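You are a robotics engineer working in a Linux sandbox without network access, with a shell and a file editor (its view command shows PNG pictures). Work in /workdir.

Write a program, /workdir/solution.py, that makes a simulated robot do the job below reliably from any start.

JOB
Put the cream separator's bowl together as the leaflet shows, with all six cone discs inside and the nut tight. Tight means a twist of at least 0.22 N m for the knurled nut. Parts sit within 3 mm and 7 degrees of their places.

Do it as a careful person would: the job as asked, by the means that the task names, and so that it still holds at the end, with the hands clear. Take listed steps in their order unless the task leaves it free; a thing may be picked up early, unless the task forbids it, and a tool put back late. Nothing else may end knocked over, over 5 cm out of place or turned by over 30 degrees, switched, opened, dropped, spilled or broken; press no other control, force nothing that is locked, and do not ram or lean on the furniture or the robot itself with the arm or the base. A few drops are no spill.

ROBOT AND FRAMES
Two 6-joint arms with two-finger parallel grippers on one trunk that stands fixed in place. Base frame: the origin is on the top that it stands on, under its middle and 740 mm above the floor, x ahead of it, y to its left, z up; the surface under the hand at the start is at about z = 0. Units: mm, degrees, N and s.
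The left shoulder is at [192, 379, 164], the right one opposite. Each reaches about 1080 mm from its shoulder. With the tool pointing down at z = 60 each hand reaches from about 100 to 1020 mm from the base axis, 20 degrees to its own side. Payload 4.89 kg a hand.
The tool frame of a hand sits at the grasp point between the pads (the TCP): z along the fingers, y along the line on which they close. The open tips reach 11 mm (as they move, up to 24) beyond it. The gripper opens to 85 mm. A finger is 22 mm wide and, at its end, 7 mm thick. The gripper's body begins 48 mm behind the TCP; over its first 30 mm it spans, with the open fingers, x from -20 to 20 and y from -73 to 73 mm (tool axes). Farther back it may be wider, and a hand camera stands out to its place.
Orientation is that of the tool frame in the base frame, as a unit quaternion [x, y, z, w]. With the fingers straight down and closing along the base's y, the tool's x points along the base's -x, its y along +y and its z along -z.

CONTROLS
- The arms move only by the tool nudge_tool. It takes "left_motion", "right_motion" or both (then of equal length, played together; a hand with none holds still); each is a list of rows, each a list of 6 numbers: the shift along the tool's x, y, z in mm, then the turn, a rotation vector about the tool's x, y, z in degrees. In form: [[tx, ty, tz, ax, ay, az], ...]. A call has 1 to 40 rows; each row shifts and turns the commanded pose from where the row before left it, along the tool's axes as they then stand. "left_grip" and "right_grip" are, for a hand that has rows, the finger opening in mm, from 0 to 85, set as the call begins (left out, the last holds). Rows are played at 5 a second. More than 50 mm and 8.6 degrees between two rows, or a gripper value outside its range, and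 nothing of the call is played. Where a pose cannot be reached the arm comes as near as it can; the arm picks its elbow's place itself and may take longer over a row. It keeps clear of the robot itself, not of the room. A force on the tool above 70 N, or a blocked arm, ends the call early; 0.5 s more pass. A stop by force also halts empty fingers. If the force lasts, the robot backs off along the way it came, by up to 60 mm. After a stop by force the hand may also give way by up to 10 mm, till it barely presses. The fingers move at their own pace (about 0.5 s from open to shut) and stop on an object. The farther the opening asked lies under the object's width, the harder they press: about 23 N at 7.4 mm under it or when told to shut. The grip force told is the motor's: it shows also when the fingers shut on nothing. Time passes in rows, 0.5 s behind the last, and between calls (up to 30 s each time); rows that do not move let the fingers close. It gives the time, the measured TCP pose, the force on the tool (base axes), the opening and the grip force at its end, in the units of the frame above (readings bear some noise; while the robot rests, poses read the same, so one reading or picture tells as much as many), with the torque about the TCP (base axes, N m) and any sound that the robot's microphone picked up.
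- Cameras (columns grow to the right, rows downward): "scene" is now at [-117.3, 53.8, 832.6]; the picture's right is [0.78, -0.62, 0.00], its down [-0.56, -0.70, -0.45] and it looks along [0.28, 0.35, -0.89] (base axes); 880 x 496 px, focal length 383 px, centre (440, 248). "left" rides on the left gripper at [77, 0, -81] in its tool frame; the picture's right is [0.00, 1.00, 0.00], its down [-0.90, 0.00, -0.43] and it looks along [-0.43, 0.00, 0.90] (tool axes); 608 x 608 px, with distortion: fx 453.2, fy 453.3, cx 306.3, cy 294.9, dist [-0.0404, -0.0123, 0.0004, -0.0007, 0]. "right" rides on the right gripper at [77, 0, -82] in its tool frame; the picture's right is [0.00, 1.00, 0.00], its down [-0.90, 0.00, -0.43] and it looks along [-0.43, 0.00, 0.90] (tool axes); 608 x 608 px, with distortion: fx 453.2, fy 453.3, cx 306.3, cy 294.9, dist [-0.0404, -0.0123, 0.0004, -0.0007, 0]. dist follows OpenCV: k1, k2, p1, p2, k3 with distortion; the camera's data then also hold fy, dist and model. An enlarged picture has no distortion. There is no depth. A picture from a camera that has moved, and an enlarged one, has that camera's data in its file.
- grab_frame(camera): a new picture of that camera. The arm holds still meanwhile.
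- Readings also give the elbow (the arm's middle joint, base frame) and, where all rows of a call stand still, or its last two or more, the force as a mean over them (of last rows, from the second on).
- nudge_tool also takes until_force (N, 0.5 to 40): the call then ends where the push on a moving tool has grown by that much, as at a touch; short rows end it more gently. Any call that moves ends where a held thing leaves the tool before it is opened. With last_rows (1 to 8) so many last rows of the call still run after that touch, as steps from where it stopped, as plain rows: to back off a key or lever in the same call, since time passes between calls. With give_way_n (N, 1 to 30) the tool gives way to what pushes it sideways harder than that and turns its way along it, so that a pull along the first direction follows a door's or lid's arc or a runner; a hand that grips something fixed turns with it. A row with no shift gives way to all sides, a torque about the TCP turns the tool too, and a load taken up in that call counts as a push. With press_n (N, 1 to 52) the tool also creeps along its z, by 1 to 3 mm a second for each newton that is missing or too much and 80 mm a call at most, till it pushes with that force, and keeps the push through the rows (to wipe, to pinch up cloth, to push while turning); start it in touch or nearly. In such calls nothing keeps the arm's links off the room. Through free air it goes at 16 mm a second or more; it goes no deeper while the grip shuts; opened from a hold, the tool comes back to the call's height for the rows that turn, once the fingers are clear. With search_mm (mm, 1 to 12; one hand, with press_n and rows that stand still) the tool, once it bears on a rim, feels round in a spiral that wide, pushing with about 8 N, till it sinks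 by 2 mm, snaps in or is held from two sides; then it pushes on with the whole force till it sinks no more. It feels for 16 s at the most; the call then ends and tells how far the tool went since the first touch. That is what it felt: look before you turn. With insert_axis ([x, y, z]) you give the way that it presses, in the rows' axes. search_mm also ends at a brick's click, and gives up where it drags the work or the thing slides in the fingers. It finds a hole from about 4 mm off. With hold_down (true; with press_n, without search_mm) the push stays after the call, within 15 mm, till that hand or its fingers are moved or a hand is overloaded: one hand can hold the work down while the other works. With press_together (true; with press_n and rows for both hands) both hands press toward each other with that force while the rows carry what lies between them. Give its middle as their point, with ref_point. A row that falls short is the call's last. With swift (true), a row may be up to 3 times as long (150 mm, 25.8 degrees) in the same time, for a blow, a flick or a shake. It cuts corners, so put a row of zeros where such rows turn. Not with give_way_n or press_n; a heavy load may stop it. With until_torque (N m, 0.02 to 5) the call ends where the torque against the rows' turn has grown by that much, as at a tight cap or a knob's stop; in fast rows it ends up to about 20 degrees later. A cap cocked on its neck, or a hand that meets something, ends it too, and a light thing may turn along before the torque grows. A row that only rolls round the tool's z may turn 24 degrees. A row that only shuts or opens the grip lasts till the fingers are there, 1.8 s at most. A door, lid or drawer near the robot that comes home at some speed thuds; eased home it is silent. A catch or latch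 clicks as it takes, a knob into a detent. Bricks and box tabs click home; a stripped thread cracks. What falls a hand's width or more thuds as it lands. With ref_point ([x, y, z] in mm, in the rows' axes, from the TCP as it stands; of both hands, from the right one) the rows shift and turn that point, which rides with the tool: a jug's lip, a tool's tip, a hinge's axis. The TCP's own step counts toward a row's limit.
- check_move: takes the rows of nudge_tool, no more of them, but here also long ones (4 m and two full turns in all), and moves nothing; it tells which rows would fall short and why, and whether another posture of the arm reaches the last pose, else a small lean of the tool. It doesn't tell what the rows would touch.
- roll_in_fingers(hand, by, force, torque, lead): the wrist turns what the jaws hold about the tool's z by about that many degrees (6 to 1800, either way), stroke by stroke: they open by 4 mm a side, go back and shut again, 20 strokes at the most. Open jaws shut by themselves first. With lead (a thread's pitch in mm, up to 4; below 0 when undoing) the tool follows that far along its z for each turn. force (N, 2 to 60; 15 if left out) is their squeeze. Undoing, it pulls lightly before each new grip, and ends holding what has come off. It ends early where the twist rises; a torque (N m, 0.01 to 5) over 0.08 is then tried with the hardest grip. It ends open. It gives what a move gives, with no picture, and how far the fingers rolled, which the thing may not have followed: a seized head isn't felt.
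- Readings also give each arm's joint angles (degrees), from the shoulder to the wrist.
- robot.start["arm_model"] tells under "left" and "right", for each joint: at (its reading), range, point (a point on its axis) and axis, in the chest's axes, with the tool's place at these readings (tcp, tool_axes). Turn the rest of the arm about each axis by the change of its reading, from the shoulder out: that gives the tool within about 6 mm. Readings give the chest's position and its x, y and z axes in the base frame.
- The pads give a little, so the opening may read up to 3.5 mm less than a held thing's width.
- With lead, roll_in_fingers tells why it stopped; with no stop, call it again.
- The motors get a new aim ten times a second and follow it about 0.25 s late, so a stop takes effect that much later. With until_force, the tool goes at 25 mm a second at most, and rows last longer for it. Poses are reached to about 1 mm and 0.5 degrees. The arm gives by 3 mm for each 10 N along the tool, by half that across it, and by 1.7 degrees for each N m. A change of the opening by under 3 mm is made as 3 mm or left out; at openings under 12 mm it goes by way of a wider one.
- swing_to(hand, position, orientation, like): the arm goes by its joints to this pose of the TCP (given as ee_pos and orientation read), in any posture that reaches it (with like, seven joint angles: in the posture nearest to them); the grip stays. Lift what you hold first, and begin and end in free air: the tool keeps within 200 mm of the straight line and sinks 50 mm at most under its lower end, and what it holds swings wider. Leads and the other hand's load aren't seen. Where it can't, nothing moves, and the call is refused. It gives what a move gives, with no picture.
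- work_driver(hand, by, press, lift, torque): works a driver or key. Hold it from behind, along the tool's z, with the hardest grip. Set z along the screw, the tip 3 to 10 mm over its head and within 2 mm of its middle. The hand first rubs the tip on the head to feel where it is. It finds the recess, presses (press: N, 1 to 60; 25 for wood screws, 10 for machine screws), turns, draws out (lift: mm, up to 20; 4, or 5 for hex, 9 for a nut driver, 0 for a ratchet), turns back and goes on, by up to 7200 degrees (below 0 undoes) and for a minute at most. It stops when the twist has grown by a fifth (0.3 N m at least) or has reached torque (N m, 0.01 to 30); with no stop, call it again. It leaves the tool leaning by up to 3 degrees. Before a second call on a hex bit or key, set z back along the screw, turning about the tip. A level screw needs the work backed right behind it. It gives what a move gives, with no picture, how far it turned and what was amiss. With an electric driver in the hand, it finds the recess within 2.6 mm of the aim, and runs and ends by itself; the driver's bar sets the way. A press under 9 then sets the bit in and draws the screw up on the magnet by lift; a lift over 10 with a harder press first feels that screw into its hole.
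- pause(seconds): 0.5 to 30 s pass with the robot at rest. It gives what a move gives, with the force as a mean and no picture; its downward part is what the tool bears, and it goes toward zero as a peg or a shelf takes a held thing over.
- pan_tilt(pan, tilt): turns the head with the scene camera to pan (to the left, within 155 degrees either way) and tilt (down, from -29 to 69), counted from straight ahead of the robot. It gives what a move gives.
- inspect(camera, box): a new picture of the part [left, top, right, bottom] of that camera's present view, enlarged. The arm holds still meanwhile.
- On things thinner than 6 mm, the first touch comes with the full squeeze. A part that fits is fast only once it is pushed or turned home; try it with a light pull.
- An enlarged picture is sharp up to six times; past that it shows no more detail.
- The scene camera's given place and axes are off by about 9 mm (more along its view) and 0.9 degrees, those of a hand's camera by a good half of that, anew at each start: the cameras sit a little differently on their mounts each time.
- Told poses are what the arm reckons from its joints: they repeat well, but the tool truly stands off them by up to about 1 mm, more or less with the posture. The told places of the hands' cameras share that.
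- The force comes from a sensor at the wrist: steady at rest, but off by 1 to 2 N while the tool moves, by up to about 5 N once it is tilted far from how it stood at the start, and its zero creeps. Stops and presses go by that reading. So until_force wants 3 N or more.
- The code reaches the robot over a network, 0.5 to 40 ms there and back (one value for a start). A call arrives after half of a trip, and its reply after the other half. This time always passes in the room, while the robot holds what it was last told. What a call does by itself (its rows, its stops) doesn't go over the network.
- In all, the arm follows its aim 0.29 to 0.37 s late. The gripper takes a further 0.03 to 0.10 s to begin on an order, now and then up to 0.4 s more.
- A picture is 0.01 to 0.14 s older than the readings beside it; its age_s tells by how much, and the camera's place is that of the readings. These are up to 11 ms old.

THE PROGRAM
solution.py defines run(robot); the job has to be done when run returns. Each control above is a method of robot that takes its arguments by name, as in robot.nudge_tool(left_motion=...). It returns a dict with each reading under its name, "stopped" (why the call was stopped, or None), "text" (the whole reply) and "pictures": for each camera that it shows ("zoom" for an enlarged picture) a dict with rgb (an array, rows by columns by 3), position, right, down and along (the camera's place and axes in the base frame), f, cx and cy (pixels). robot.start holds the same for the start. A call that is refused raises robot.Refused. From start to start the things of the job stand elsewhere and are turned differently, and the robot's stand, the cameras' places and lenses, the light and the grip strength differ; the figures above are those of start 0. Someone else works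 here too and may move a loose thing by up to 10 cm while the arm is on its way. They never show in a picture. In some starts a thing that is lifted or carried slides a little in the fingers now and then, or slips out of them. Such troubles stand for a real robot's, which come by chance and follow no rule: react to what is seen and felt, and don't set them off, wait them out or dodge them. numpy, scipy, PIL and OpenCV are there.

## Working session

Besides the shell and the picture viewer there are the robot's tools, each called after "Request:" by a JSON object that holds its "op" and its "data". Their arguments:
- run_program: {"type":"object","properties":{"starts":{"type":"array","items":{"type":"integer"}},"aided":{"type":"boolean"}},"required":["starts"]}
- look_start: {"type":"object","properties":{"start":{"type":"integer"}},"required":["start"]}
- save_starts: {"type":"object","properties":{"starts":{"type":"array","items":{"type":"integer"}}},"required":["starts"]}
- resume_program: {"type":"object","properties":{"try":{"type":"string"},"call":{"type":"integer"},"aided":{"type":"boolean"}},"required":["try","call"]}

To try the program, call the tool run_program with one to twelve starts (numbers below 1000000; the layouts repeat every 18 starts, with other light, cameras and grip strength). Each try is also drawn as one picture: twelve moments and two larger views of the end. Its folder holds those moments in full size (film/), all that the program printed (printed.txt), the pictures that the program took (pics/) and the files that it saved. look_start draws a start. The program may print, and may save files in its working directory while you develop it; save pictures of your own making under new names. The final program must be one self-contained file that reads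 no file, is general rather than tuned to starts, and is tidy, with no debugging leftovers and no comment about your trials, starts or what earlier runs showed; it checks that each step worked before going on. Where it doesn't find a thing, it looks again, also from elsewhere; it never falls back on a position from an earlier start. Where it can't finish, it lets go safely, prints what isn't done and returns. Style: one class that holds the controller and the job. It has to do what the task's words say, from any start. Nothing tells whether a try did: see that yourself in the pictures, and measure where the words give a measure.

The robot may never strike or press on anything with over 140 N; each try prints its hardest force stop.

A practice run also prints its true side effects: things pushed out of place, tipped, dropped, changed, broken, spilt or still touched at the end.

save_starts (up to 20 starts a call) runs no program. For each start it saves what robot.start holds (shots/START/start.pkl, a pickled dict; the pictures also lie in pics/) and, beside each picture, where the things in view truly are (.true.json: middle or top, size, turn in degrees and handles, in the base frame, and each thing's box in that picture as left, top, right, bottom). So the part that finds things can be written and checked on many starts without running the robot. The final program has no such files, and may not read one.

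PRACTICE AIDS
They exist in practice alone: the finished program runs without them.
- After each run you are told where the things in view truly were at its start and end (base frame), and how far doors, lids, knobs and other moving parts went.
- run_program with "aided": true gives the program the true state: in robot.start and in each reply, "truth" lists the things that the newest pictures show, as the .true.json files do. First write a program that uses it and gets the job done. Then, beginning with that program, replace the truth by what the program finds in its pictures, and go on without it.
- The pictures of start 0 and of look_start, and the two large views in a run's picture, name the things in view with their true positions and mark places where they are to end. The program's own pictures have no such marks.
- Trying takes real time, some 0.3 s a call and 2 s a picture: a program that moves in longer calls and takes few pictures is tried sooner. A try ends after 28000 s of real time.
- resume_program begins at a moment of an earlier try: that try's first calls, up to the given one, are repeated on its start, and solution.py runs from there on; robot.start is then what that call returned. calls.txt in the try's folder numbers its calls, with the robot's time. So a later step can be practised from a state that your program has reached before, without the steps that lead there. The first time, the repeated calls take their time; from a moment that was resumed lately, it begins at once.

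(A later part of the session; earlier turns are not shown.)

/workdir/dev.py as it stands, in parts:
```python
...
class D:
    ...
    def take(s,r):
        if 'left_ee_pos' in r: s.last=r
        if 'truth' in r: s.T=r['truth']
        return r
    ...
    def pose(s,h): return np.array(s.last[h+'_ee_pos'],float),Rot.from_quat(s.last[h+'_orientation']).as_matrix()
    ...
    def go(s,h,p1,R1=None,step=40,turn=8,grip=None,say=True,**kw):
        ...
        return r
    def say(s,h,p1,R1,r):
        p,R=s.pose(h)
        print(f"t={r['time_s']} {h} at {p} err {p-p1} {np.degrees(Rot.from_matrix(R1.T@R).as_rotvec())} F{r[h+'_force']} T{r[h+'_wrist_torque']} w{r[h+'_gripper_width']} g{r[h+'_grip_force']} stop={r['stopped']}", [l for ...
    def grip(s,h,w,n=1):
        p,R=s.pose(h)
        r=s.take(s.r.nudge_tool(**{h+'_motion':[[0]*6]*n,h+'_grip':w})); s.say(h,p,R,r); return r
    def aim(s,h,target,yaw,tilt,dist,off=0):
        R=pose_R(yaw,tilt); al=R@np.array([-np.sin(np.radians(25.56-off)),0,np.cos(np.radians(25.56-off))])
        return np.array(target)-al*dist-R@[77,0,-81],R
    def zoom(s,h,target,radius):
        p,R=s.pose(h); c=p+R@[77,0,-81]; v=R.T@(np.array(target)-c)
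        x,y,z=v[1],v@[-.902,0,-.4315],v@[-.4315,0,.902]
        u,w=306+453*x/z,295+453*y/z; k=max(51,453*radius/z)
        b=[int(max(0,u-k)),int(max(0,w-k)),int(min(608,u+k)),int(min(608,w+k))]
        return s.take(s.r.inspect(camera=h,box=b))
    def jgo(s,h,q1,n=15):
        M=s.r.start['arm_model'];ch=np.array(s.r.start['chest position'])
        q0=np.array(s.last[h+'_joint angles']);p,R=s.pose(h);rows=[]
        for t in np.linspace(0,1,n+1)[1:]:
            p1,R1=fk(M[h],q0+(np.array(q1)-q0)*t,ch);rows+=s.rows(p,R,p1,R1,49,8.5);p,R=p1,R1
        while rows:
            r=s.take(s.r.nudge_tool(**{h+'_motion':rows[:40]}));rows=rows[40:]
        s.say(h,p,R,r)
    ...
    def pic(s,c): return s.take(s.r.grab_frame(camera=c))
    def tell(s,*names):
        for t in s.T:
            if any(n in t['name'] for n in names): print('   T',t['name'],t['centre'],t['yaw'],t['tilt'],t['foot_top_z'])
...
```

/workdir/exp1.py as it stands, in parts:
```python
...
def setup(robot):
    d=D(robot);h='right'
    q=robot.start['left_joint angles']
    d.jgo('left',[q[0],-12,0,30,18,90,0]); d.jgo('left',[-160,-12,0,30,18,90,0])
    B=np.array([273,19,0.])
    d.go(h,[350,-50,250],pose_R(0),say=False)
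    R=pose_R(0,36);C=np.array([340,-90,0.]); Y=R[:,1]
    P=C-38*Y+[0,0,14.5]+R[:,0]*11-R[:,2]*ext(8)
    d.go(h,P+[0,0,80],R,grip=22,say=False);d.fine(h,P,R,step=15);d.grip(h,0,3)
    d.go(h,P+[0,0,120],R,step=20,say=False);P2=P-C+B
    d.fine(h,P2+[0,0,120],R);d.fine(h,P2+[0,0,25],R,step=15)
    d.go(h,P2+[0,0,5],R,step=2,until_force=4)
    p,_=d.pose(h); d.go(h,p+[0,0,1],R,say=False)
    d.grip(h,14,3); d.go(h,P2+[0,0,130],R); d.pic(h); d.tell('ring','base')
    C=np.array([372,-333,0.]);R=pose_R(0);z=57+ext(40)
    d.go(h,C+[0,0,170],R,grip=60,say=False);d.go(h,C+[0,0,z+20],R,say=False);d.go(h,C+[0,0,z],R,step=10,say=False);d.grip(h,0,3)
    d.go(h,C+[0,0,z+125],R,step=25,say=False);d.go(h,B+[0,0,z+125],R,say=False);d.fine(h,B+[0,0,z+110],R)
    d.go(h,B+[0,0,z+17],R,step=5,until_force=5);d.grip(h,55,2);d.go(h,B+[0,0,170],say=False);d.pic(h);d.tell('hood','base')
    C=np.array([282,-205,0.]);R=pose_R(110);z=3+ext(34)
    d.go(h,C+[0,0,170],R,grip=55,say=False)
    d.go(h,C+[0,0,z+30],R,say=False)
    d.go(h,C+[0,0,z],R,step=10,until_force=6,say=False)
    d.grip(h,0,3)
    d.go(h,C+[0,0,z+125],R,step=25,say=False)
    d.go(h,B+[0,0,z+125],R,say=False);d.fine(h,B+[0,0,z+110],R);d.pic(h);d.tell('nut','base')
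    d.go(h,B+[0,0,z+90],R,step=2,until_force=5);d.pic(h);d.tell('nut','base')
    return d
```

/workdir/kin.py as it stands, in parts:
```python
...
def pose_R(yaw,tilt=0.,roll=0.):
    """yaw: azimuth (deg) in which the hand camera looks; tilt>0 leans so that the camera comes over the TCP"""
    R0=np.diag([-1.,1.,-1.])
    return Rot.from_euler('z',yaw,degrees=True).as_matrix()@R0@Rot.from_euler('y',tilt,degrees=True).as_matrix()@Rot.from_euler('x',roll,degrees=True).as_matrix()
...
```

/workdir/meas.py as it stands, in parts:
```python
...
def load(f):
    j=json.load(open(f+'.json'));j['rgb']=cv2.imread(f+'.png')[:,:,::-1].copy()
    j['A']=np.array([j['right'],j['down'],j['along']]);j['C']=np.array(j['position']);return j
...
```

```bash
cd /workdir; cut -c1-200 runs/010_start10/printed.txt | head -22
```

```text
t=3.7 left at [247.5 415.2 710.4] err [-0.95 -0.11 -0.13] [ 0.19 -0.16  0.  ] F[-0.1, -0.3, 0.3] T[0.06, 0.0, -0.01] w85.1 g0.1 stop=None 
t=7.3 left at [-18.7 590.8 711.4] err [ 0.23 -0.45  0.87] [ 0.31 -0.17 -0.19] F[0.2, 0.4, 0.0] T[-0.04, 0.08, -0.02] w85.1 g0.1 stop=None 
t=13.0 right at [ 346.2 -128.    41.3] err [0.41 0.   0.12] [-0.29  0.11 -0.22] F[0.5, -0.9, 0.2] T[0.1, 0.07, -0.03] w22.0 g0.0 stop=None 
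t=14.5 right at [ 345.3 -128.2   41.3] err [-0.9 -0.2  0. ] [0. 0. 0.] F[0.6, -0.9, 0.2] T[0.09, 0.09, -0.03] w7.2 g34.0 stop=None 
t=18.6 right at [278.9 -19.  160.8] err [ 0.11  0.   -0.38] [-0.07  0.36 -0.14] F[0.9, -1.5, 0.1] T[0.17, 0.13, -0.09] w0.0 g27.3 stop=None 
t=21.5 right at [278.8 -19.4  65.9] err [ 0.01 -0.4  -0.28] [-0.15  0.11 -0.29] F[0.4, -1.4, -0.3] T[0.15, 0.1, -0.08] w0.0 g26.6 stop=None 
t=24.1 right at [279.1 -19.2  46.6] err [ 0.31 -0.2   0.42] [ 0.22 -0.11  0.07] F[0.4, -1.4, 0.4] T[0.16, 0.04, -0.08] w0.0 g26.8 stop=None 
t=26.4 right at [279.3 -19.3  47.7] err [ 0.1 -0.4  0.1] [-0.14  0.    0.44] F[0.7, -3.5, 0.6] T[0.15, 0.1, -0.08] w14.0 g0.1 stop=None 
t=27.9 right at [278.7 -19.8 171.2] err [-0.09 -0.8   0.02] [-0.07 -0.11 -0.14] F[0.9, -1.2, -0.8] T[0.13, 0.19, -0.06] w14.0 g0.0 stop=None 
   T separator bowl base [273.0, 23.0, 52.0] 6.0 0 [0.0, 103.0]
   T sealing ring [346.0, -104.0, 17.0] -87.0 0 [14.0, 19.0]
t=33.9 right at [ 372.3 -333.2   80.7] err [ 0.1  0.  -0.4] [0. 0. 0.] F[-0.4, 0.4, 1.1] T[-0.1, -0.02, 0.03] w41.9 g33.4 stop=None 
t=40.0 right at [273.1  19.1 190.4] err [0.1  0.1  0.41] [-0.34  0.11  0.  ] F[-0.4, -0.1, -2.5] T[0.03, -0.04, 0.01] w41.9 g33.7 stop=None 
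t=44.0 right at [273.3  19.1 115.4] err [ 0.3   0.1  18.41] [ 0.11 -0.57  0.  ] F[0.2, -0.1, -2.2] T[0.03, 0.01, -0.01] w41.9 g33.3 stop=stopped in row 17 (right hand): the force on the tool changed b
t=45.2 right at [273.3  19.1 115.4] err [0. 0. 0.] [0. 0. 0.] F[-0.1, 0.1, 0.4] T[0.0, -0.03, -0.01] w55.6 g0.2 stop=None 
   T separator bowl base [273.0, 23.0, 52.0] 6.0 0 [0.0, 103.0]
   T bowl hood [273.0, 24.0, 71.0] 42.0 9 [26.0, 115.0]
t=54.3 right at [ 282.3 -205.6   27. ] err [-0.2  0.   0.1] [ 0.    0.   -0.16] F[0.1, 0.1, -0.1] T[0.0, 0.03, 0.01] w33.1 g32.8 stop=None 
t=59.4 right at [273.   18.7 136.3] err [ 0.   -0.3  -0.42] [0.   0.   0.05] F[0.1, -0.1, -0.2] T[0.03, 0.02, 0.01] w33.1 g33.2 stop=None 
   T separator bowl base [273.0, 23.0, 52.0] 6.0 0 [0.0, 103.0]
   T knurled nut [273.0, 20.0, 117.0] 55.0 0 [109.0, 124.0]
t=60.7 right at [273.2  19.  134. ] err [ 0.2   0.   17.28] [0.16 0.03 0.05] F[-0.1, -0.5, 0.9] T[0.05, 0.0, 0.02] w33.1 g33.7 stop=stopped in row 4 (right hand): the force on the tool changed by as m
```

```bash
cd /workdir; python3 - <<'E'
s=open('dev.py').read()
i=s.index('    def say(');j=s.index('    def grip(')
s=s[:i]+'''    def say(s,h,p1,R1,r):
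        if getattr(s,'quiet',0): return
        p,R=s.pose(h)
        x=[l[:70] for l in r["text"].split("\\n") if not l.startswith(("left","right","chest","head","time_s","stopped"))]
        print(f"t{r['time_s']} {p} q7={r[h+'_joint angles'][6]} F{r[h+'_force']} Tz{r[h+'_wrist_torque'][2]} w{r[h+'_gripper_width']} g{r[h+'_grip_force']}",(r['stopped'] or '')[:75],x or '')
'''+s[j:]
open('dev.py','w').write(s)
s=open('exp1.py').read()
s=s.replace("d=D(robot);h='right'","d=D(robot);h='right';d.quiet=1").replace("[0,0,14.5]","[0,0,13.6]").replace("    d.go(h,B+[0,0,z+90]","    d.quiet=0;d.go(h,B+[0,0,z+90]")
open('exp1.py','w').write(s)
E
cat > solution.py <<'E'
import sys
sys.path.insert(0,'/workdir')
from exp1 import *
def run(robot):
    d=setup(robot);h='right'
    def turn(rows,**k):
        p,R=d.pose(h);r=d.take(robot.nudge_tool(right_motion=rows,**k)); d.say(h,p,R,r);d.pic(h);d.tell('nut','base')
    turn([[0]*6]*5,press_n=5)
    for i in range(3): turn([[0,0,0,0,0,15]]*4,press_n=5)
    turn([[0,0,-1,0,0,0]]*3+[[0]*6]*3,until_force=4)
E
```

```text
(no output)
```

Request:
{"op": "run_program", "data": {"starts": [28], "aided": true}}

```text
start 28: the program ran to its end; ended at 75 s after 50 calls; force stops 0; side effects: sb nut is still touched; picture: runs/011_start28/film.png
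truly, at the start (base frame, mm): separator bowl base middle [273.0, 19.0, 52.0], turned 5.0 degrees; cone disc middle [224.0, 164.0, 36.0], turned -90.0 degrees; cone disc middle [224.0, 260.0, 36.0], turned -79.0 degrees; cone disc middle [320.0, 164.0, 36.0], turned -57.0 degrees; cone disc middle [320.0, 260.0, 36.0], turned -46.0 degrees; cone disc middle [320.0, 356.0, 36.0], turned -35.0 degrees; disc carrier middle [184.0, -111.0, 25.0], turned 48.0 degrees; top disc middle [139.0, 38.0, 17.0], turned -113.0 degrees; sealing ring middle [340.0, -90.0, 17.0], turned -90.0 degrees; bowl hood middle [372.0, -333.0, 36.0], turned 42.0 degrees; knurled nut middle [282.0, -205.0, 8.0], turned 55.0 degrees; leaflet middle [575.0, 122.0, 133.0], turned -76.0 degrees
truly, at the end (base frame, mm): separator bowl base middle [274.0, 19.0, 52.0], turned 3.0 degrees; cone disc middle [224.0, 164.0, 36.0], turned -90.0 degrees; cone disc middle [224.0, 260.0, 36.0], turned -79.0 degrees; cone disc middle [224.0, 356.0, 36.0], turned -68.0 degrees; cone disc middle [320.0, 164.0, 36.0], turned -57.0 degrees; cone disc middle [320.0, 260.0, 36.0], turned -46.0 degrees; cone disc middle [320.0, 356.0, 36.0], turned -35.0 degrees; disc carrier middle [184.0, -111.0, 25.0], turned 48.0 degrees; top disc middle [139.0, 38.0, 17.0], turned -113.0 degrees; sealing ring middle [273.0, 19.0, 17.0], turned -99.0 degrees; bowl hood middle [274.0, 19.0, 55.0], turned 39.0 degrees; knurled nut middle [273.0, 19.0, 109.0], turned -138.0 degrees; leaflet middle [575.0, 122.0, 133.0], turned -76.0 degrees
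   T separator bowl base [273.0, 19.0, 52.0] 5.0 0 [0.0, 103.0]
   T sealing ring [277.0, 18.0, 22.0] -97.0 8 [12.0, 32.0]
   T separator bowl base [273.0, 19.0, 52.0] 5.0 0 [0.0, 103.0]
   T bowl hood [273.0, 20.0, 65.0] 42.0 1 [28.0, 101.0]
   T separator bowl base [273.0, 19.0, 52.0] 5.0 0 [0.0, 103.0]
   T knurled nut [273.0, 20.0, 115.0] 42.0 0 [107.0, 123.0]
t66.9 [272.8  19.1 131.2] q7=-62.1 F[-0.1, 0.8, 0.2] Tz0.01 w31.5 g28.5 stopped in row 5 (right hand): the force on the tool changed by as much as  
   T separator bowl base [273.0, 20.0, 52.0] 5.0 0 [0.0, 103.0]
   T knurled nut [273.0, 20.0, 110.0] 42.0 0 [102.0, 117.0]
t68.6 [272.8  19.1 131.1] q7=-62.1 F[-0.4, 0.2, 2.5] Tz-0.01 w31.5 g28.5  
   T separator bowl base [273.0, 20.0, 52.0] 5.0 0 [0.0, 103.0]
   T knurled nut [273.0, 20.0, 110.0] 42.0 0 [102.0, 117.0]
t70.2 [272.4  19.3 130.8] q7=-2.3 F[-4.2, -0.7, 5.2] Tz0.05 w31.5 g29.3  
   T separator bowl base [273.0, 20.0, 52.0] 5.0 0 [0.0, 103.0]
   T knurled nut [273.0, 20.0, 109.0] -17.0 0 [102.0, 117.0]
t71.7 [273.1  19.6 130.5] q7=57.9 F[0.1, -0.4, 2.7] Tz0.04 w31.5 g28.8  
   T separator bowl base [274.0, 20.0, 52.0] 3.0 0 [0.0, 103.0]
   T knurled nut [274.0, 20.0, 109.0] -78.0 0 [102.0, 117.0]
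t73.2 [273.5  19.6 130.2] q7=117.8 F[2.8, 3.1, 2.2] Tz0.04 w31.5 g29.0  
   T separator bowl base [274.0, 19.0, 52.0] 3.0 0 [0.0, 103.0]
   T knurled nut [274.0, 19.0, 109.0] -138.0 0 [101.0, 116.0]
t75.1 [272.9  19.5 130.2] q7=118.0 F[2.7, 0.8, -2.8] Tz0.01 w31.5 g28.7  
   T separator bowl base [274.0, 19.0, 52.0] 3.0 0 [0.0, 103.0]
   T knurled nut [273.0, 19.0, 109.0] -138.0 0 [101.0, 116.0]
```

```bash
cd /workdir; cat > solution.py <<'E'
import sys
sys.path.insert(0,'/workdir')
from dev import *
def run(robot):
    d=D(robot);h='right'
    def turn(rows,look=True,**k):
        p,R=d.pose(h);r=d.take(robot.nudge_tool(right_motion=rows,**k))
        if look: d.say(h,p,R,r);d.pic(h);print([(t['name'][-4:],t['centre'],t['yaw']) for t in d.T if t['name'][-4:] in('base','hood',' nut')])
        return r
    turn([[0]*6])
    for i in range(9):
        turn([[0]*6],False,right_grip=44)
        q=d.last['right_joint angles'][6];n=int(np.ceil((q+150)/23))
        p,R=d.pose(h);turn([[0,0,0,0,0,-(q+150)/n]]*n,False)
        turn([[0]*6],False,right_grip=0)
        r=turn([[0,0,1.75/24,0,0,15]]*20,until_torque=0.12)
        if r['stopped']: break
    for press in (3,15,30):
        turn([[0]*6],False,right_grip=44)
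        q=d.last['right_joint angles'][6];n=int(np.ceil((q+100)/23))
        turn([[0,0,0,0,0,-(q+100)/n]]*n,False)
        turn([[0]*6],False,right_grip=0)
        turn([[0]*6]*3,press_n=press)
        for k in range(3):
            turn([[0,0,0,0,0,2]]*8+[[0]*6]*2,press_n=press)
E
```

```text
(no output)
```

Request:
{"op": "resume_program", "data": {"try": "011_start28", "call": 50, "aided": true}}

```text
start 28: the program ran to its end; ended at 197 s after 70 calls; force stops 0; side effects: sb hood is still touched; picture: runs/012_start28/film.png
truly, at the start (base frame, mm): separator bowl base middle [273.0, 19.0, 52.0], turned 5.0 degrees; cone disc middle [224.0, 164.0, 36.0], turned -90.0 degrees; cone disc middle [224.0, 260.0, 36.0], turned -79.0 degrees; cone disc middle [320.0, 164.0, 36.0], turned -57.0 degrees; cone disc middle [320.0, 260.0, 36.0], turned -46.0 degrees; cone disc middle [320.0, 356.0, 36.0], turned -35.0 degrees; disc carrier middle [184.0, -111.0, 25.0], turned 48.0 degrees; top disc middle [139.0, 38.0, 17.0], turned -113.0 degrees; sealing ring middle [340.0, -90.0, 17.0], turned -90.0 degrees; bowl hood middle [372.0, -333.0, 36.0], turned 42.0 degrees; knurled nut middle [282.0, -205.0, 8.0], turned 55.0 degrees; leaflet middle [575.0, 122.0, 133.0], turned -76.0 degrees
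truly, at the end (base frame, mm): separator bowl base middle [275.0, 21.0, 52.0], turned 58.0 degrees; cone disc middle [224.0, 164.0, 36.0], turned -90.0 degrees; cone disc middle [224.0, 260.0, 36.0], turned -79.0 degrees; cone disc middle [224.0, 356.0, 36.0], turned -68.0 degrees; cone disc middle [320.0, 164.0, 36.0], turned -57.0 degrees; cone disc middle [320.0, 260.0, 36.0], turned -46.0 degrees; cone disc middle [320.0, 356.0, 36.0], turned -35.0 degrees; disc carrier middle [184.0, -111.0, 25.0], turned 48.0 degrees; top disc middle [139.0, 38.0, 17.0], turned -113.0 degrees; sealing ring middle [275.0, 21.0, 16.0], turned -47.0 degrees; bowl hood middle [275.0, 21.0, 55.0], turned 90.0 degrees; knurled nut middle [275.0, 21.0, 98.0], turned -144.0 degrees; leaflet middle [575.0, 122.0, 133.0], turned -76.0 degrees
4 w31.2 g29.2 stopped in row 16 (right hand): the torque grew by the amount asked; the co 
[('base', [274.0, 19.0, 52.0], -170.0), ('hood', [274.0, 19.0, 55.0], -133.0), (' nut', [274.0, 19.0, 98.0], -9.0)]
t161.6 [273.5  19.4 118.3] q7=-99.9 F[-0.6, -1.2, 5.4] Tz0.02 w31.5 g28.5  
[('base', [274.0, 19.0, 52.0], -169.0), ('hood', [274.0, 19.0, 55.0], -133.0), (' nut', [274.0, 19.0, 98.0], -9.0)]
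t164.3 [273.6  19.8 118.2] q7=-84.1 F[0.8, -0.3, 3.3] Tz0.18 w31.5 g28.2  
[('base', [274.0, 20.0, 52.0], 175.0), ('hood', [274.0, 20.0, 55.0], -149.0), (' nut', [274.0, 20.0, 98.0], -25.0)]
t167.1 [273.4  19.3 118. ] q7=-68.0 F[0.6, 1.0, 2.7] Tz0.19 w31.5 g29.1  
[('base', [274.0, 19.0, 52.0], 159.0), ('hood', [274.0, 19.0, 55.0], -165.0), (' nut', [274.0, 19.0, 98.0], -41.0)]
t169.8 [273.8  19.7 117.8] q7=-52.1 F[0.8, -0.7, 4.5] Tz0.2 w31.5 g29.0  
[('base', [274.0, 20.0, 52.0], 144.0), ('hood', [274.0, 19.0, 55.0], 180.0), (' nut', [274.0, 20.0, 98.0], -56.0)]
t175.2 [273.8  19.6 116.8] q7=-100.2 F[-2.0, -3.4, 15.7] Tz-0.01 w31.5 g29.0  
[('base', [274.0, 19.0, 52.0], 146.0), ('hood', [274.0, 19.0, 55.0], -178.0), (' nut', [274.0, 19.0, 98.0], -55.0)]
t177.9 [273.7  20.1 115.7] q7=-84.7 F[1.0, -2.0, 14.3] Tz0.3 w31.5 g29.0  
[('base', [275.0, 20.0, 52.0], 133.0), ('hood', [274.0, 20.0, 55.0], 169.0), (' nut', [275.0, 20.0, 98.0], -69.0)]
t180.7 [273.7  20.5 114.8] q7=-68.8 F[0.4, 0.6, 13.8] Tz0.35 w31.5 g28.4  
[('base', [274.0, 20.0, 52.0], 117.0), ('hood', [274.0, 20.0, 55.0], 153.0), (' nut', [274.0, 20.0, 98.0], -84.0)]
t183.4 [273.8  19.8 113.8] q7=-53.0 F[-0.5, -0.9, 16.7] Tz0.34 w31.5 g28.9  
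[('base', [274.0, 20.0, 52.0], 102.0), ('hood', [274.0, 20.0, 55.0], 137.0), (' nut', [274.0, 20.0, 98.0], -100.0)]
t188.6 [273.8  19.6 106.7] q7=-99.5 F[-5.4, -6.4, 28.0] Tz0.12 w41.1 g29.4  
[('base', [274.0, 20.0, 52.0], 102.0), ('hood', [274.0, 20.0, 55.0], 137.0), (' nut', [274.0, 20.0, 98.0], -100.0)]
t191.3 [274.6  21.  106.4] q7=-84.0 F[0.7, -1.7, 28.6] Tz0.5 w41.1 g29.1  
[('base', [275.0, 21.0, 52.0], 87.0), ('hood', [275.0, 21.0, 55.0], 122.0), (' nut', [275.0, 21.0, 98.0], -115.0)]
t194.0 [274.4  21.  106.4] q7=-68.0 F[1.6, -2.1, 29.2] Tz0.45 w41.1 g28.6  
[('base', [275.0, 21.0, 52.0], 73.0), ('hood', [275.0, 21.0, 55.0], 106.0), (' nut', [275.0, 21.0, 98.0], -129.0)]
t196.7 [274.6  21.  106.3] q7=-52.2 F[1.3, 0.1, 31.6] Tz0.49 w41.1 g28.9  
[('base', [275.0, 21.0, 52.0], 58.0), ('hood', [275.0, 21.0, 55.0], 90.0), (' nut', [275.0, 21.0, 98.0], -144.0)]
```

```bash
cd /workdir; cut -c1-170 runs/012_start28/printed.txt | head -20
```

```text
t76.0 [272.9  19.5 130.3] q7=118.0 F[2.7, 0.6, -3.2] Tz0.01 w31.5 g28.6  
[('base', [274.0, 19.0, 52.0], 3.0), ('hood', [274.0, 19.0, 55.0], 39.0), (' nut', [273.0, 19.0, 109.0], -138.0)]
t86.1 [273.1  19.1 129.4] q7=149.5 F[-0.1, 0.9, 0.1] Tz0.05 w31.5 g28.2  
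[('base', [274.0, 19.0, 52.0], 3.0), ('hood', [274.0, 19.0, 55.0], 39.0), (' nut', [274.0, 19.0, 107.0], -78.0)]
t98.0 [273.3  19.2 127.5] q7=150.3 F[0.1, 0.3, 0.0] Tz0.06 w33.6 g28.8  
[('base', [274.0, 19.0, 52.0], 3.0), ('hood', [274.0, 19.0, 55.0], 39.0), (' nut', [274.0, 19.0, 105.0], -19.0)]
t109.1 [273.1  19.1 125.6] q7=149.5 F[0.2, -0.1, 0.1] Tz0.05 w33.6 g28.6  
[('base', [274.0, 19.0, 52.0], 3.0), ('hood', [274.0, 19.0, 55.0], 39.0), (' nut', [274.0, 19.0, 104.0], 42.0)]
t120.1 [273.2  18.8 123.4] q7=149.7 F[0.2, 0.4, 0.3] Tz0.06 w31.5 g29.1  
[('base', [273.0, 19.0, 52.0], 3.0), ('hood', [274.0, 19.0, 55.0], 39.0), (' nut', [273.0, 19.0, 102.0], 101.0)]
t132.1 [273.2  18.9 121.5] q7=150.1 F[0.3, 0.0, 0.7] Tz0.05 w33.6 g29.2  
[('base', [273.0, 19.0, 52.0], 3.0), ('hood', [274.0, 19.0, 55.0], 39.0), (' nut', [273.0, 19.0, 100.0], 161.0)]
t142.9 [273.   18.9 119.4] q7=149.8 F[0.2, 0.2, 0.2] Tz0.04 w33.3 g28.8  
[('base', [273.0, 19.0, 52.0], 3.0), ('hood', [273.0, 19.0, 55.0], 39.0), (' nut', [273.0, 19.0, 99.0], -136.0)]
t155.2 [273.5  19.4 118.5] q7=79.8 F[0.3, 0.2, 0.5] Tz-0.14 w31.2 g29.2 stopped in row 16 (right hand): the torque grew by the amount asked; the co 
[('base', [274.0, 19.0, 52.0], -170.0), ('hood', [274.0, 19.0, 55.0], -133.0), (' nut', [274.0, 19.0, 98.0], -9.0)]
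t161.6 [273.5  19.4 118.3] q7=-99.9 F[-0.6, -1.2, 5.4] Tz0.02 w31.5 g28.5  
[('base', [274.0, 19.0, 52.0], -169.0), ('hood', [274.0, 19.0, 55.0], -133.0), (' nut', [274.0, 19.0, 98.0], -9.0)]
t164.3 [273.6  19.8 118.2] q7=-84.1 F[0.8, -0.3, 3.3] Tz0.18 w31.5 g28.2  
[('base', [274.0, 20.0, 52.0], 175.0), ('hood', [274.0, 20.0, 55.0], -149.0), (' nut', [274.0, 20.0, 98.0], -25.0)]
```

```bash
cd /workdir
cat > vis.py <<'E'
from types import SimpleNamespace as Record

import cv2
import numpy as np
from scipy.spatial.transform import Rotation

# ---------------------------------------------------------------- geometry
UP = np.array([0.0, 0.0, 1.0])


def frame(position=(0, 0, 0), turn=(0, 0, 0)):
    """A 4x4 pose from a position and a rotation vector in degrees."""
    pose = np.eye(4)
    pose[:3, :3] = Rotation.from_rotvec(turn, degrees=True).as_matrix()
    pose[:3, 3] = position
    return pose


def apply(pose, points):
    return points @ pose[:3, :3].T + pose[:3, 3]


def inverse(pose):
    return np.linalg.inv(pose)


def unit(vectors):
    return vectors / (np.linalg.norm(vectors, axis=-1, keepdims=True) + 1e-12)


def wrap(angle, period=360.0):
    return (angle + period / 2) % period - period / 2


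def tip_reach(opening):
    """How far the fingertips stand out beyond the TCP at this opening."""
    return np.sqrt(57.0 ** 2 - (opening / 2 - 5) ** 2) - 32


# ---------------------------------------------------------------- the parts
GRID = 0.25

def shape(section, rims, hexagons=(), limbs=()):
    solid = np.zeros((int(110 / GRID), int(45 / GRID)), np.uint8)
    cv2.fillPoly(solid, [np.round(np.array(section) / GRID).astype(np.int32)], 1)
    return Record(section=np.array(section, float), rims=[section[i] for i in rims], hexagons=list(hexagons),
                  limbs=[(section[i], section[i + 1]) for i in limbs], solid=cv2.erode(solid, np.ones((3, 3), np.uint8)),
                  radius=max(r for r, _ in section), height=max(z for _, z in section))

SHAPES = {
    'base': shape([(0, 0), (43, 0), (43, 14), (33.5, 14), (33.5, 19), (31.3, 24), (5.5, 24), (5.5, 88), (6, 88), (6, 101.5), (5.2, 103), (0, 103)], [2, 3, 5, 10], limbs=[6]),
    'ring': shape([(34, 0), (42, 0), (42, 5), (34, 5)], [0, 1, 2, 3]),
    'carrier': shape([(6.6, 0), (28, 0), (28, 1), (15, 16), (9.3, 16), (9.3, 44), (8, 49), (6.6, 49)], [2, 3, 7], [(8, 49), (9.3, 44)], limbs=[2]),
    'disc': shape([(27, 0), (30, 0), (30, 2), (16, 19.3), (10.2, 19.3), (10.2, 16), (15, 16)], [1, 2, 3], [(10.1, 19.3)], limbs=[2]),
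    'top': shape([(27, 0), (30, 0), (30, 2), (15.5, 19), (14.5, 19), (14.5, 33), (11.7, 33), (11.7, 16)], [1, 2, 5, 6], limbs=[2, 4]),
    'hood': shape([(34.5, 0), (40, 0), (40, 3), (36.5, 3), (36.5, 38), (20, 57), (20, 71), (19, 72), (6.7, 72), (6.7, 67), (18, 56), (34.5, 36)], [2, 3, 4, 5, 7, 8], limbs=[3, 4, 5]),
    'nut': shape([(6.4, 0), (17, 0), (17, 14), (16.3, 15), (6.4, 15)], [1, 3, 4], limbs=[1]),
}


def outline(part, eye, spacing):
    """Points and tangents along a part's edges as seen from eye, all in the part's own frame."""
    points, tangents = [], []
    for radius, height in part.rims:
        angle = np.linspace(0, 2 * np.pi, int(np.clip(4 * np.sqrt(radius * 30) / spacing + 12, 12, 120)), endpoint=False)
        points.append(np.c_[radius * np.cos(angle), radius * np.sin(angle), 0 * angle + height])
        tangents.append(np.c_[-np.sin(angle), np.cos(angle), 0 * angle])
    for apothem, height in part.hexagons:
        angle, along = (grid.ravel() for grid in np.meshgrid(np.radians(np.arange(0, 360, 60)), np.linspace(-0.45, 0.45, 2 + int(6 / spacing))))
        side = np.c_[-np.sin(angle), np.cos(angle), 0 * angle]
        points.append(apothem * (np.c_[np.cos(angle), np.sin(angle), 0 * angle] + along[:, None] * side) + height * UP)
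        tangents.append(side)
    for (r0, z0), (r1, z1) in part.limbs:
        cosine = (r0 + (r1 - r0) / (z1 - z0) * (eye[2] - z0)) / (np.hypot(*eye[:2]) + 1e-9)
        if abs(cosine) < 0.9:
            for angle in np.arctan2(eye[1], eye[0]) + np.arccos(cosine) * np.array([-1, 1]):
                low, high = (np.array([r * np.cos(angle), r * np.sin(angle), z]) for r, z in ((r0, z0), (r1, z1)))
                share = np.linspace(0.15, 0.85, 2 + int((z1 - z0) / spacing / 2))[:, None]
                points.append(low + share * (high - low))
                tangents.append(0 * share + unit(high - low))
    outline.groups = np.concatenate([np.full(len(p), i) for i, p in enumerate(points)])
    return np.vstack(points), np.vstack(tangents)


def in_sight(view, points, solids):
    """Which points the camera sees past the solids (pairs of part and pose) and past its own fingers."""
    eye = view.pose[:3, 3]
    pixels = project(view, points)
    seen = np.all((pixels > 4) & (pixels < np.array(view.image.shape[1::-1]) - 5), axis=1)
    rays = points[:, None] + unit(eye - points)[:, None] * np.arange(1.0, 130, 0.8)[:, None]
    for part, pose in solids:
        local = apply(inverse(pose), rays)
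        column = (np.hypot(local[..., 0], local[..., 1]) / GRID + 0.5).astype(int)
        row = np.floor(local[..., 2] / GRID + 0.5).astype(int)
        rows, columns = part.solid.shape
        seen &= ~((row > 0) & part.solid[row.clip(0, rows - 1), column.clip(0, columns - 1)]).any(axis=1)
    if view.tool is not None:
        rays = apply(inverse(view.tool), eye + unit(points - eye)[:, None] * np.minimum(np.arange(60.0, 150, 2)[:, None], np.linalg.norm(points - eye, axis=1)[:, None, None]))
        across, out, back = abs(rays[..., 0]), abs(rays[..., 1]) - view.opening / 2, tip_reach(view.opening) - rays[..., 2]
        seen &= ~((across < 15) & (back > -3) & (out > -2) & (out < 11 + 0.6 * back)).any(axis=1)
    return seen


def project(view, points):
    local = (points - view.pose[:3, 3]) @ view.pose[:3, :3]
    return local[..., :2] / np.maximum(local[..., 2:], 1e-3) * view.f + view.centre


def edges_in_sight(view, body, pose, others=(), spacing=1.5):
    """The visible edge points of a body (pairs of part and pose within it), with their normals in the picture."""
    solids = [(part, pose @ place) for part, place in body]
    points, tangents = [], []
    for (part, place), (_, world) in zip(body, solids):
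        own_points, own_tangents = outline(part, apply(inverse(world), view.pose[:3, 3]), spacing)
        points.append(apply(place, own_points))
        tangents.append(own_tangents @ place[:3, :3].T)
    points, tangents = np.vstack(points), np.vstack(tangents)
    seen = in_sight(view, apply(pose, points), solids + list(others))
    edges_in_sight.groups = outline.groups[seen] if len(body)==1 else None
    points, tangents = points[seen], tangents[seen]
    along = unit(project(view, apply(pose, points + 0.1 * tangents)) - project(view, apply(pose, points)))
    return points, along[:, ::-1] * [1, -1]


def pixels_per_mm(view, pose):
    return view.f / max((pose[:3, 3] - view.pose[:3, 3]) @ view.pose[:3, 2], 1.0)


def edge_field(view, blur):
    """Per pixel, the direction of the colour edge as a doubled angle, of length near 1 where it is distinct."""
    blur = max(1, round(blur))
    if blur not in view.fields:
        image = cv2.GaussianBlur(view.image, (0, 0), max(0.6, blur / 3))
        gx, gy = cv2.Scharr(image, -1, 1, 0) / 32, cv2.Scharr(image, -1, 0, 1) / 32
        xx, yy, xy = (cv2.GaussianBlur(g.sum(axis=2), (0, 0), blur) for g in (gx * gx, gy * gy, gx * gy))
        view.fields[blur] = (xx - yy + 2j * xy) / (xx + yy + 6.0 / blur)
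    return view.fields[blur]


def match(view, points, normals, poses, tolerance):
    """How well the edge points lie on edges of the picture, for each of the poses."""
    field = edge_field(view, tolerance * pixels_per_mm(view, poses[len(poses) // 2]))
    pixels = np.rint(project(view, points @ poses[:, :3, :3].transpose(0, 2, 1) + poses[:, None, :3, 3])).astype(int)
    found = field[pixels[..., 1].clip(0, field.shape[0] - 1), pixels[..., 0].clip(0, field.shape[1] - 1)]
    return (found * (normals[:, 0] - 1j * normals[:, 1]) ** 2).real.mean(axis=1)


def nearest_edges(view, pixels, normals, reach):
    """For each pixel, the offset along its normal to the likeliest edge, and that edge's contrast."""
    offsets = np.arange(-np.ceil(reach) - 2, np.ceil(reach) + 2.1, 0.5)
    grid = (pixels[:, None] + normals[:, None] * offsets[:, None]).astype(np.float32)
    profile = cv2.remap(view.smooth, grid[..., 0], grid[..., 1], cv2.INTER_LINEAR, borderMode=cv2.BORDER_REPLICATE)
    slope = np.linalg.norm(profile[:, 4:] - profile[:, :-4], axis=2) / 2
    before, here, after = slope[:, :-2], slope[:, 1:-1], slope[:, 2:]
    peaks = np.where((here >= before) & (here > after), here, 0)
    best = (np.sqrt(peaks.clip(0, 25)) * np.exp(-0.7 * (offsets[3:-3] / reach) ** 2)).argmax(axis=1)
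    before, here, after, contrast = (a[np.arange(len(best)), best] for a in (before, here, after, peaks))
    shift = 0.25 * (before - after) / np.minimum(before - 2 * here + after, -1e-6)
    return offsets[3:-3][best] + shift.clip(-0.5, 0.5), contrast


def refine(view, body, pose, free, others=(), reaches=(2.0, 1.2, 0.7, 0.45, 0.45)):
    """Fit the free ones of the body's six pose values to the edges; gives the pose and the share of edges met."""
    nudges = [frame(step[:3], step[3:]) for step in 0.01 * np.eye(6)[list(free)]]
    for reach in reaches:
        if reach >= 1.0 or reach == reaches[0]:
            points, normals = edges_in_sight(view, body, pose, others)
        if len(points) < 25:
            return pose, 0.0
        scale = pixels_per_mm(view, pose)
        pixels = project(view, apply(pose, points))
        offsets, contrast = nearest_edges(view, pixels, normals, max(1.5, reach * scale))
        slopes = np.stack([((project(view, apply(pose @ nudge, points)) - pixels) * normals).sum(axis=1) / 0.01 for nudge in nudges], axis=1)
        step = np.zeros(len(free))
        for _ in range(4):
            weight = contrast / (contrast + 4) / (1 + ((offsets - slopes @ step) / max(0.6, 0.4 * reach * scale)) ** 2)
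            step = np.linalg.solve(slopes.T * weight @ slopes + 0.02 * scale ** 2 * np.eye(len(free)), slopes.T * weight @ offsets)
        change = np.eye(6)[:, list(free)] @ step
        pose = pose @ frame(change[:3], change[3:])
    return pose, float(np.mean((abs(offsets - slopes @ step) < max(0.7, 0.25 * scale)) & (contrast > 2.0)))


def make_view(picture, correction=np.eye(4), mount=None, opening=85.0):
    told = np.eye(4)
    told[:3, :3] = Rotation.from_matrix(np.c_[picture['right'], picture['down'], picture['along']]).as_matrix()
    told[:3, 3] = picture['position']
    image = picture['rgb'].astype(np.float32)
    image *= 90 / max(np.median(image), 40)
    return Record(image=image, smooth=cv2.GaussianBlur(image, (0, 0), 0.8), told=told, pose=told @ correction,
                  f=picture['f'], centre=np.array([picture['cx'], picture['cy']]) - 0.5, fields={},
                  tool=None if mount is None else told @ inverse(mount), opening=opening)


def shifted(pose, half, step):
    offsets = np.arange(-half, half + 0.01, step)
    poses = np.tile(pose, (len(offsets) ** 2, 1, 1))
    poses[:, :2, 3] += np.stack(np.meshgrid(offsets, offsets), axis=-1).reshape(-1, 2)
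    return poses

MOUNT = frame((77, 0, -81.3)) @ frame(turn=(0, -25.5, 0)) @ frame(turn=(0, 0, 90))
E
cat > off.py <<'E'
import json,glob,cv2,numpy as np
np.set_printoptions(precision=2,suppress=True,linewidth=200)
def loadpic(f):
    f=f[:-4] if f.endswith('.png') else f
    j=json.load(open(f+'.json'));j['rgb']=cv2.imread(f+'.png')[:,:,::-1].copy();return j
def draw(V,view,body,pose,others=(),img=None,col=(0,255,0)):
    if img is None: img=view.image.clip(0,255).astype(np.uint8)[:,:,::-1].copy()
    P,N=V.edges_in_sight(view,body,pose,others)
    for u in V.project(view,V.apply(pose,P)): cv2.circle(img,tuple(np.rint(u*16).astype(int).tolist()),18,col,-1,cv2.LINE_AA,4)
    return img
def sheet(ims,out,cols,size=None):
    if size: ims=[cv2.resize(i,(size,int(size*i.shape[0]/i.shape[1])),interpolation=cv2.INTER_AREA) for i in ims]
    h=max(i.shape[0] for i in ims);w=max(i.shape[1] for i in ims)
    W=np.zeros((h*((len(ims)+cols-1)//cols),w*cols,3),np.uint8)
    for k,i in enumerate(ims): W[h*(k//cols):h*(k//cols)+i.shape[0],w*(k%cols):w*(k%cols)+i.shape[1]]=i
    cv2.imwrite(out,W)
E
cat > solution.py <<'E'
import sys,pickle
sys.path.insert(0,'/workdir')
from dev import *
def run(robot):
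    d=D(robot);h='right';d.quiet=1
    T={t['name']:t for t in robot.start['truth']}
    T['cone disc']=[x for x in robot.start['truth'] if x['name']=='cone disc'][0]
    q=robot.start['left_joint angles']
    d.jgo('left',[q[0],-12,0,30,18,90,0]); d.jgo('left',[-160,-12,0,30,18,90,0])
    d.go(h,[350,-50,330],pose_R(0))
    out=[]
    for key,name in (('base','separator bowl base'),('ring','sealing ring'),('carrier','disc carrier'),('top','top disc'),('hood','bowl hood'),('nut','knurled nut'),('disc','cone disc')):
        t=T[name];c=np.array(t['centre'])
        for yaw,tilt,z in ((-50,0,140),(0,20,150),(40,-15,145),(90,0,220),(150,0,140),(90,-15,140)):
            if key=='top' and yaw<0: yaw=20
            R=pose_R(yaw,tilt)
            for dist in range(150,400,5):
                p,R=d.aim(h,c,yaw,tilt,dist)
                if p[2]>z: break
            r=d.go(h,p,R)
            r=d.zoom(h,c,np.hypot(t['size'][0],t['size'][2]*.6)*0.55+8)
            out.append((key,t,r['pictures']['zoom'],d.last))
    d.go(h,[350,-50,250],pose_R(30));p,R=d.pose(h)
    for rows in [[[0]*6]]*4+[[[0.5,0,0,0,0,0]]]*6+[[[-0.5,0,0,0,0,0]]]*6+[[[0]*6]*4]*3:
        d.take(robot.nudge_tool(right_motion=rows));print(R.T@(d.pose(h)[0]-p),end=' ')
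    d.go(h,[300,150,500],pose_R(0));robot.pan_tilt(pan=20,tilt=40)
    robot.grab_frame(camera='scene')
    d.go(h,[300,0,600],pose_R(90));robot.pan_tilt(pan=0,tilt=35)
    robot.inspect(camera='scene',box=[290,130,590,330])
    print(d.pose(h))
    pickle.dump(out,open('data.pkl','wb'))
E
```

```text
(no output)
```

Request:
{"op": "run_program", "data": {"starts": [28,46], "aided": true}}

```text
start 28: the program ran to its end; ended at 144 s after 113 calls; force stops 0; side effects: none; picture: runs/013_start28/film.png
truly, at the start (base frame, mm): separator bowl base middle [273.0, 19.0, 52.0], turned 5.0 degrees; cone disc middle [224.0, 164.0, 36.0], turned -90.0 degrees; cone disc middle [224.0, 260.0, 36.0], turned -79.0 degrees; cone disc middle [320.0, 164.0, 36.0], turned -57.0 degrees; cone disc middle [320.0, 260.0, 36.0], turned -46.0 degrees; cone disc middle [320.0, 356.0, 36.0], turned -35.0 degrees; disc carrier middle [184.0, -111.0, 25.0], turned 48.0 degrees; top disc middle [139.0, 38.0, 17.0], turned -113.0 degrees; sealing ring middle [340.0, -90.0, 17.0], turned -90.0 degrees; bowl hood middle [372.0, -333.0, 36.0], turned 42.0 degrees; knurled nut middle [282.0, -205.0, 8.0], turned 55.0 degrees; leaflet middle [575.0, 122.0, 133.0], turned -76.0 degrees
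truly, at the end (base frame, mm): separator bowl base middle [273.0, 19.0, 52.0], turned 5.0 degrees; cone disc middle [224.0, 164.0, 36.0], turned -90.0 degrees; cone disc middle [224.0, 260.0, 36.0], turned -79.0 degrees; cone disc middle [224.0, 356.0, 36.0], turned -68.0 degrees; cone disc middle [320.0, 164.0, 36.0], turned -57.0 degrees; cone disc middle [320.0, 260.0, 36.0], turned -46.0 degrees; cone disc middle [320.0, 356.0, 36.0], turned -35.0 degrees; disc carrier middle [184.0, -111.0, 25.0], turned 48.0 degrees; top disc middle [139.0, 38.0, 17.0], turned -113.0 degrees; sealing ring middle [340.0, -90.0, 17.0], turned -90.0 degrees; bowl hood middle [372.0, -333.0, 36.0], turned 42.0 degrees; knurled nut middle [282.0, -205.0, 8.0], turned 55.0 degrees
[ 0.07  0.27 -0.  ] [ 0.07  0.27 -0.  ] [ 0.07  0.27 -0.  ] [ 0.07  0.27 -0.  ] [ 0.07  0.27 -0.  ] [ 0.78  0.45 -0.2 ] [ 1.37 -0.36 -0.3 ] [ 2.3  -0.17 -0.31] [ 2.3  -0.17 -0.31] [ 3.28  0.53 -0.11] [ 2.4   0.25 -0.01] [ 2.71  0.31 -0.01] [ 1.4  -0.22 -0.1 ] [ 1.49 -0.17 -0.1 ] [ 0.48  0.17 -0.  ] [ 0.53  0.08 -0.  ] [ 0.48  0.17 -0.  ] [ 0.48  0.17 -0.  ] [ 0.48  0.17 -0.  ] (array([300.5,   0. , 599.8]), array([[-0.  , -1.  , -0.  ],
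       [-1.  , -0.  ,  0.01],
       [-0.01,  0.  , -1.  ]]))

start 46: the program ran to its end; ended at 140 s after 113 calls; force stops 0; side effects: none; picture: runs/013_start46/film.png
truly, at the start (base frame, mm): separator bowl base middle [273.0, 19.0, 52.0], turned 5.0 degrees; cone disc middle [224.0, 164.0, 36.0], turned -90.0 degrees; cone disc middle [224.0, 260.0, 36.0], turned -79.0 degrees; cone disc middle [320.0, 164.0, 36.0], turned -57.0 degrees; cone disc middle [320.0, 260.0, 36.0], turned -46.0 degrees; cone disc middle [320.0, 356.0, 36.0], turned -35.0 degrees; disc carrier middle [184.0, -111.0, 25.0], turned 48.0 degrees; top disc middle [139.0, 37.0, 17.0], turned -113.0 degrees; sealing ring middle [340.0, -90.0, 17.0], turned -90.0 degrees; bowl hood middle [372.0, -333.0, 36.0], turned 42.0 degrees; knurled nut middle [282.0, -205.0, 8.0], turned 55.0 degrees; leaflet middle [575.0, 122.0, 133.0], turned -76.0 degrees
truly, at the end (base frame, mm): separator bowl base middle [218.0, -26.0, 52.0], turned 5.0 degrees; cone disc middle [224.0, 164.0, 36.0], turned -90.0 degrees; cone disc middle [224.0, 260.0, 36.0], turned -79.0 degrees; cone disc middle [224.0, 356.0, 36.0], turned -68.0 degrees; cone disc middle [320.0, 164.0, 36.0], turned -57.0 degrees; cone disc middle [320.0, 260.0, 36.0], turned -46.0 degrees; cone disc middle [320.0, 356.0, 36.0], turned -35.0 degrees; disc carrier middle [184.0, -111.0, 25.0], turned 48.0 degrees; top disc middle [139.0, 37.0, 17.0], turned -113.0 degrees; sealing ring middle [340.0, -90.0, 17.0], turned -90.0 degrees; bowl hood middle [372.0, -333.0, 36.0], turned 42.0 degrees; knurled nut middle [282.0, -205.0, 8.0], turned 55.0 degrees
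[-0.03  0.45  0.1 ] [-0.03  0.45  0.1 ] [-0.03  0.45  0.1 ] [-0.03  0.45  0.1 ] [-0.03  0.45  0.1 ] [0.66 0.85 0.2 ] [ 1.3  -0.05  0.3 ] [1.25 0.03 0.4 ] [2.09 0.17 0.31] [2.09 0.17 0.41] [2.09 0.17 0.41] [2.09 0.17 0.41] [ 1.16 -0.02  0.4 ] [1.25 0.03 0.3 ] [-0.25  0.43  0.4 ] [-0.25  0.43  0.3 ] [-0.25  0.43  0.3 ] [-0.25  0.43  0.3 ] [-0.25  0.43  0.3 ] (array([300.7,  -0.9, 599.7]), array([[ 0., -1.,  0.],
       [-1., -0., -0.],
       [ 0.,  0., -1.]]))
```

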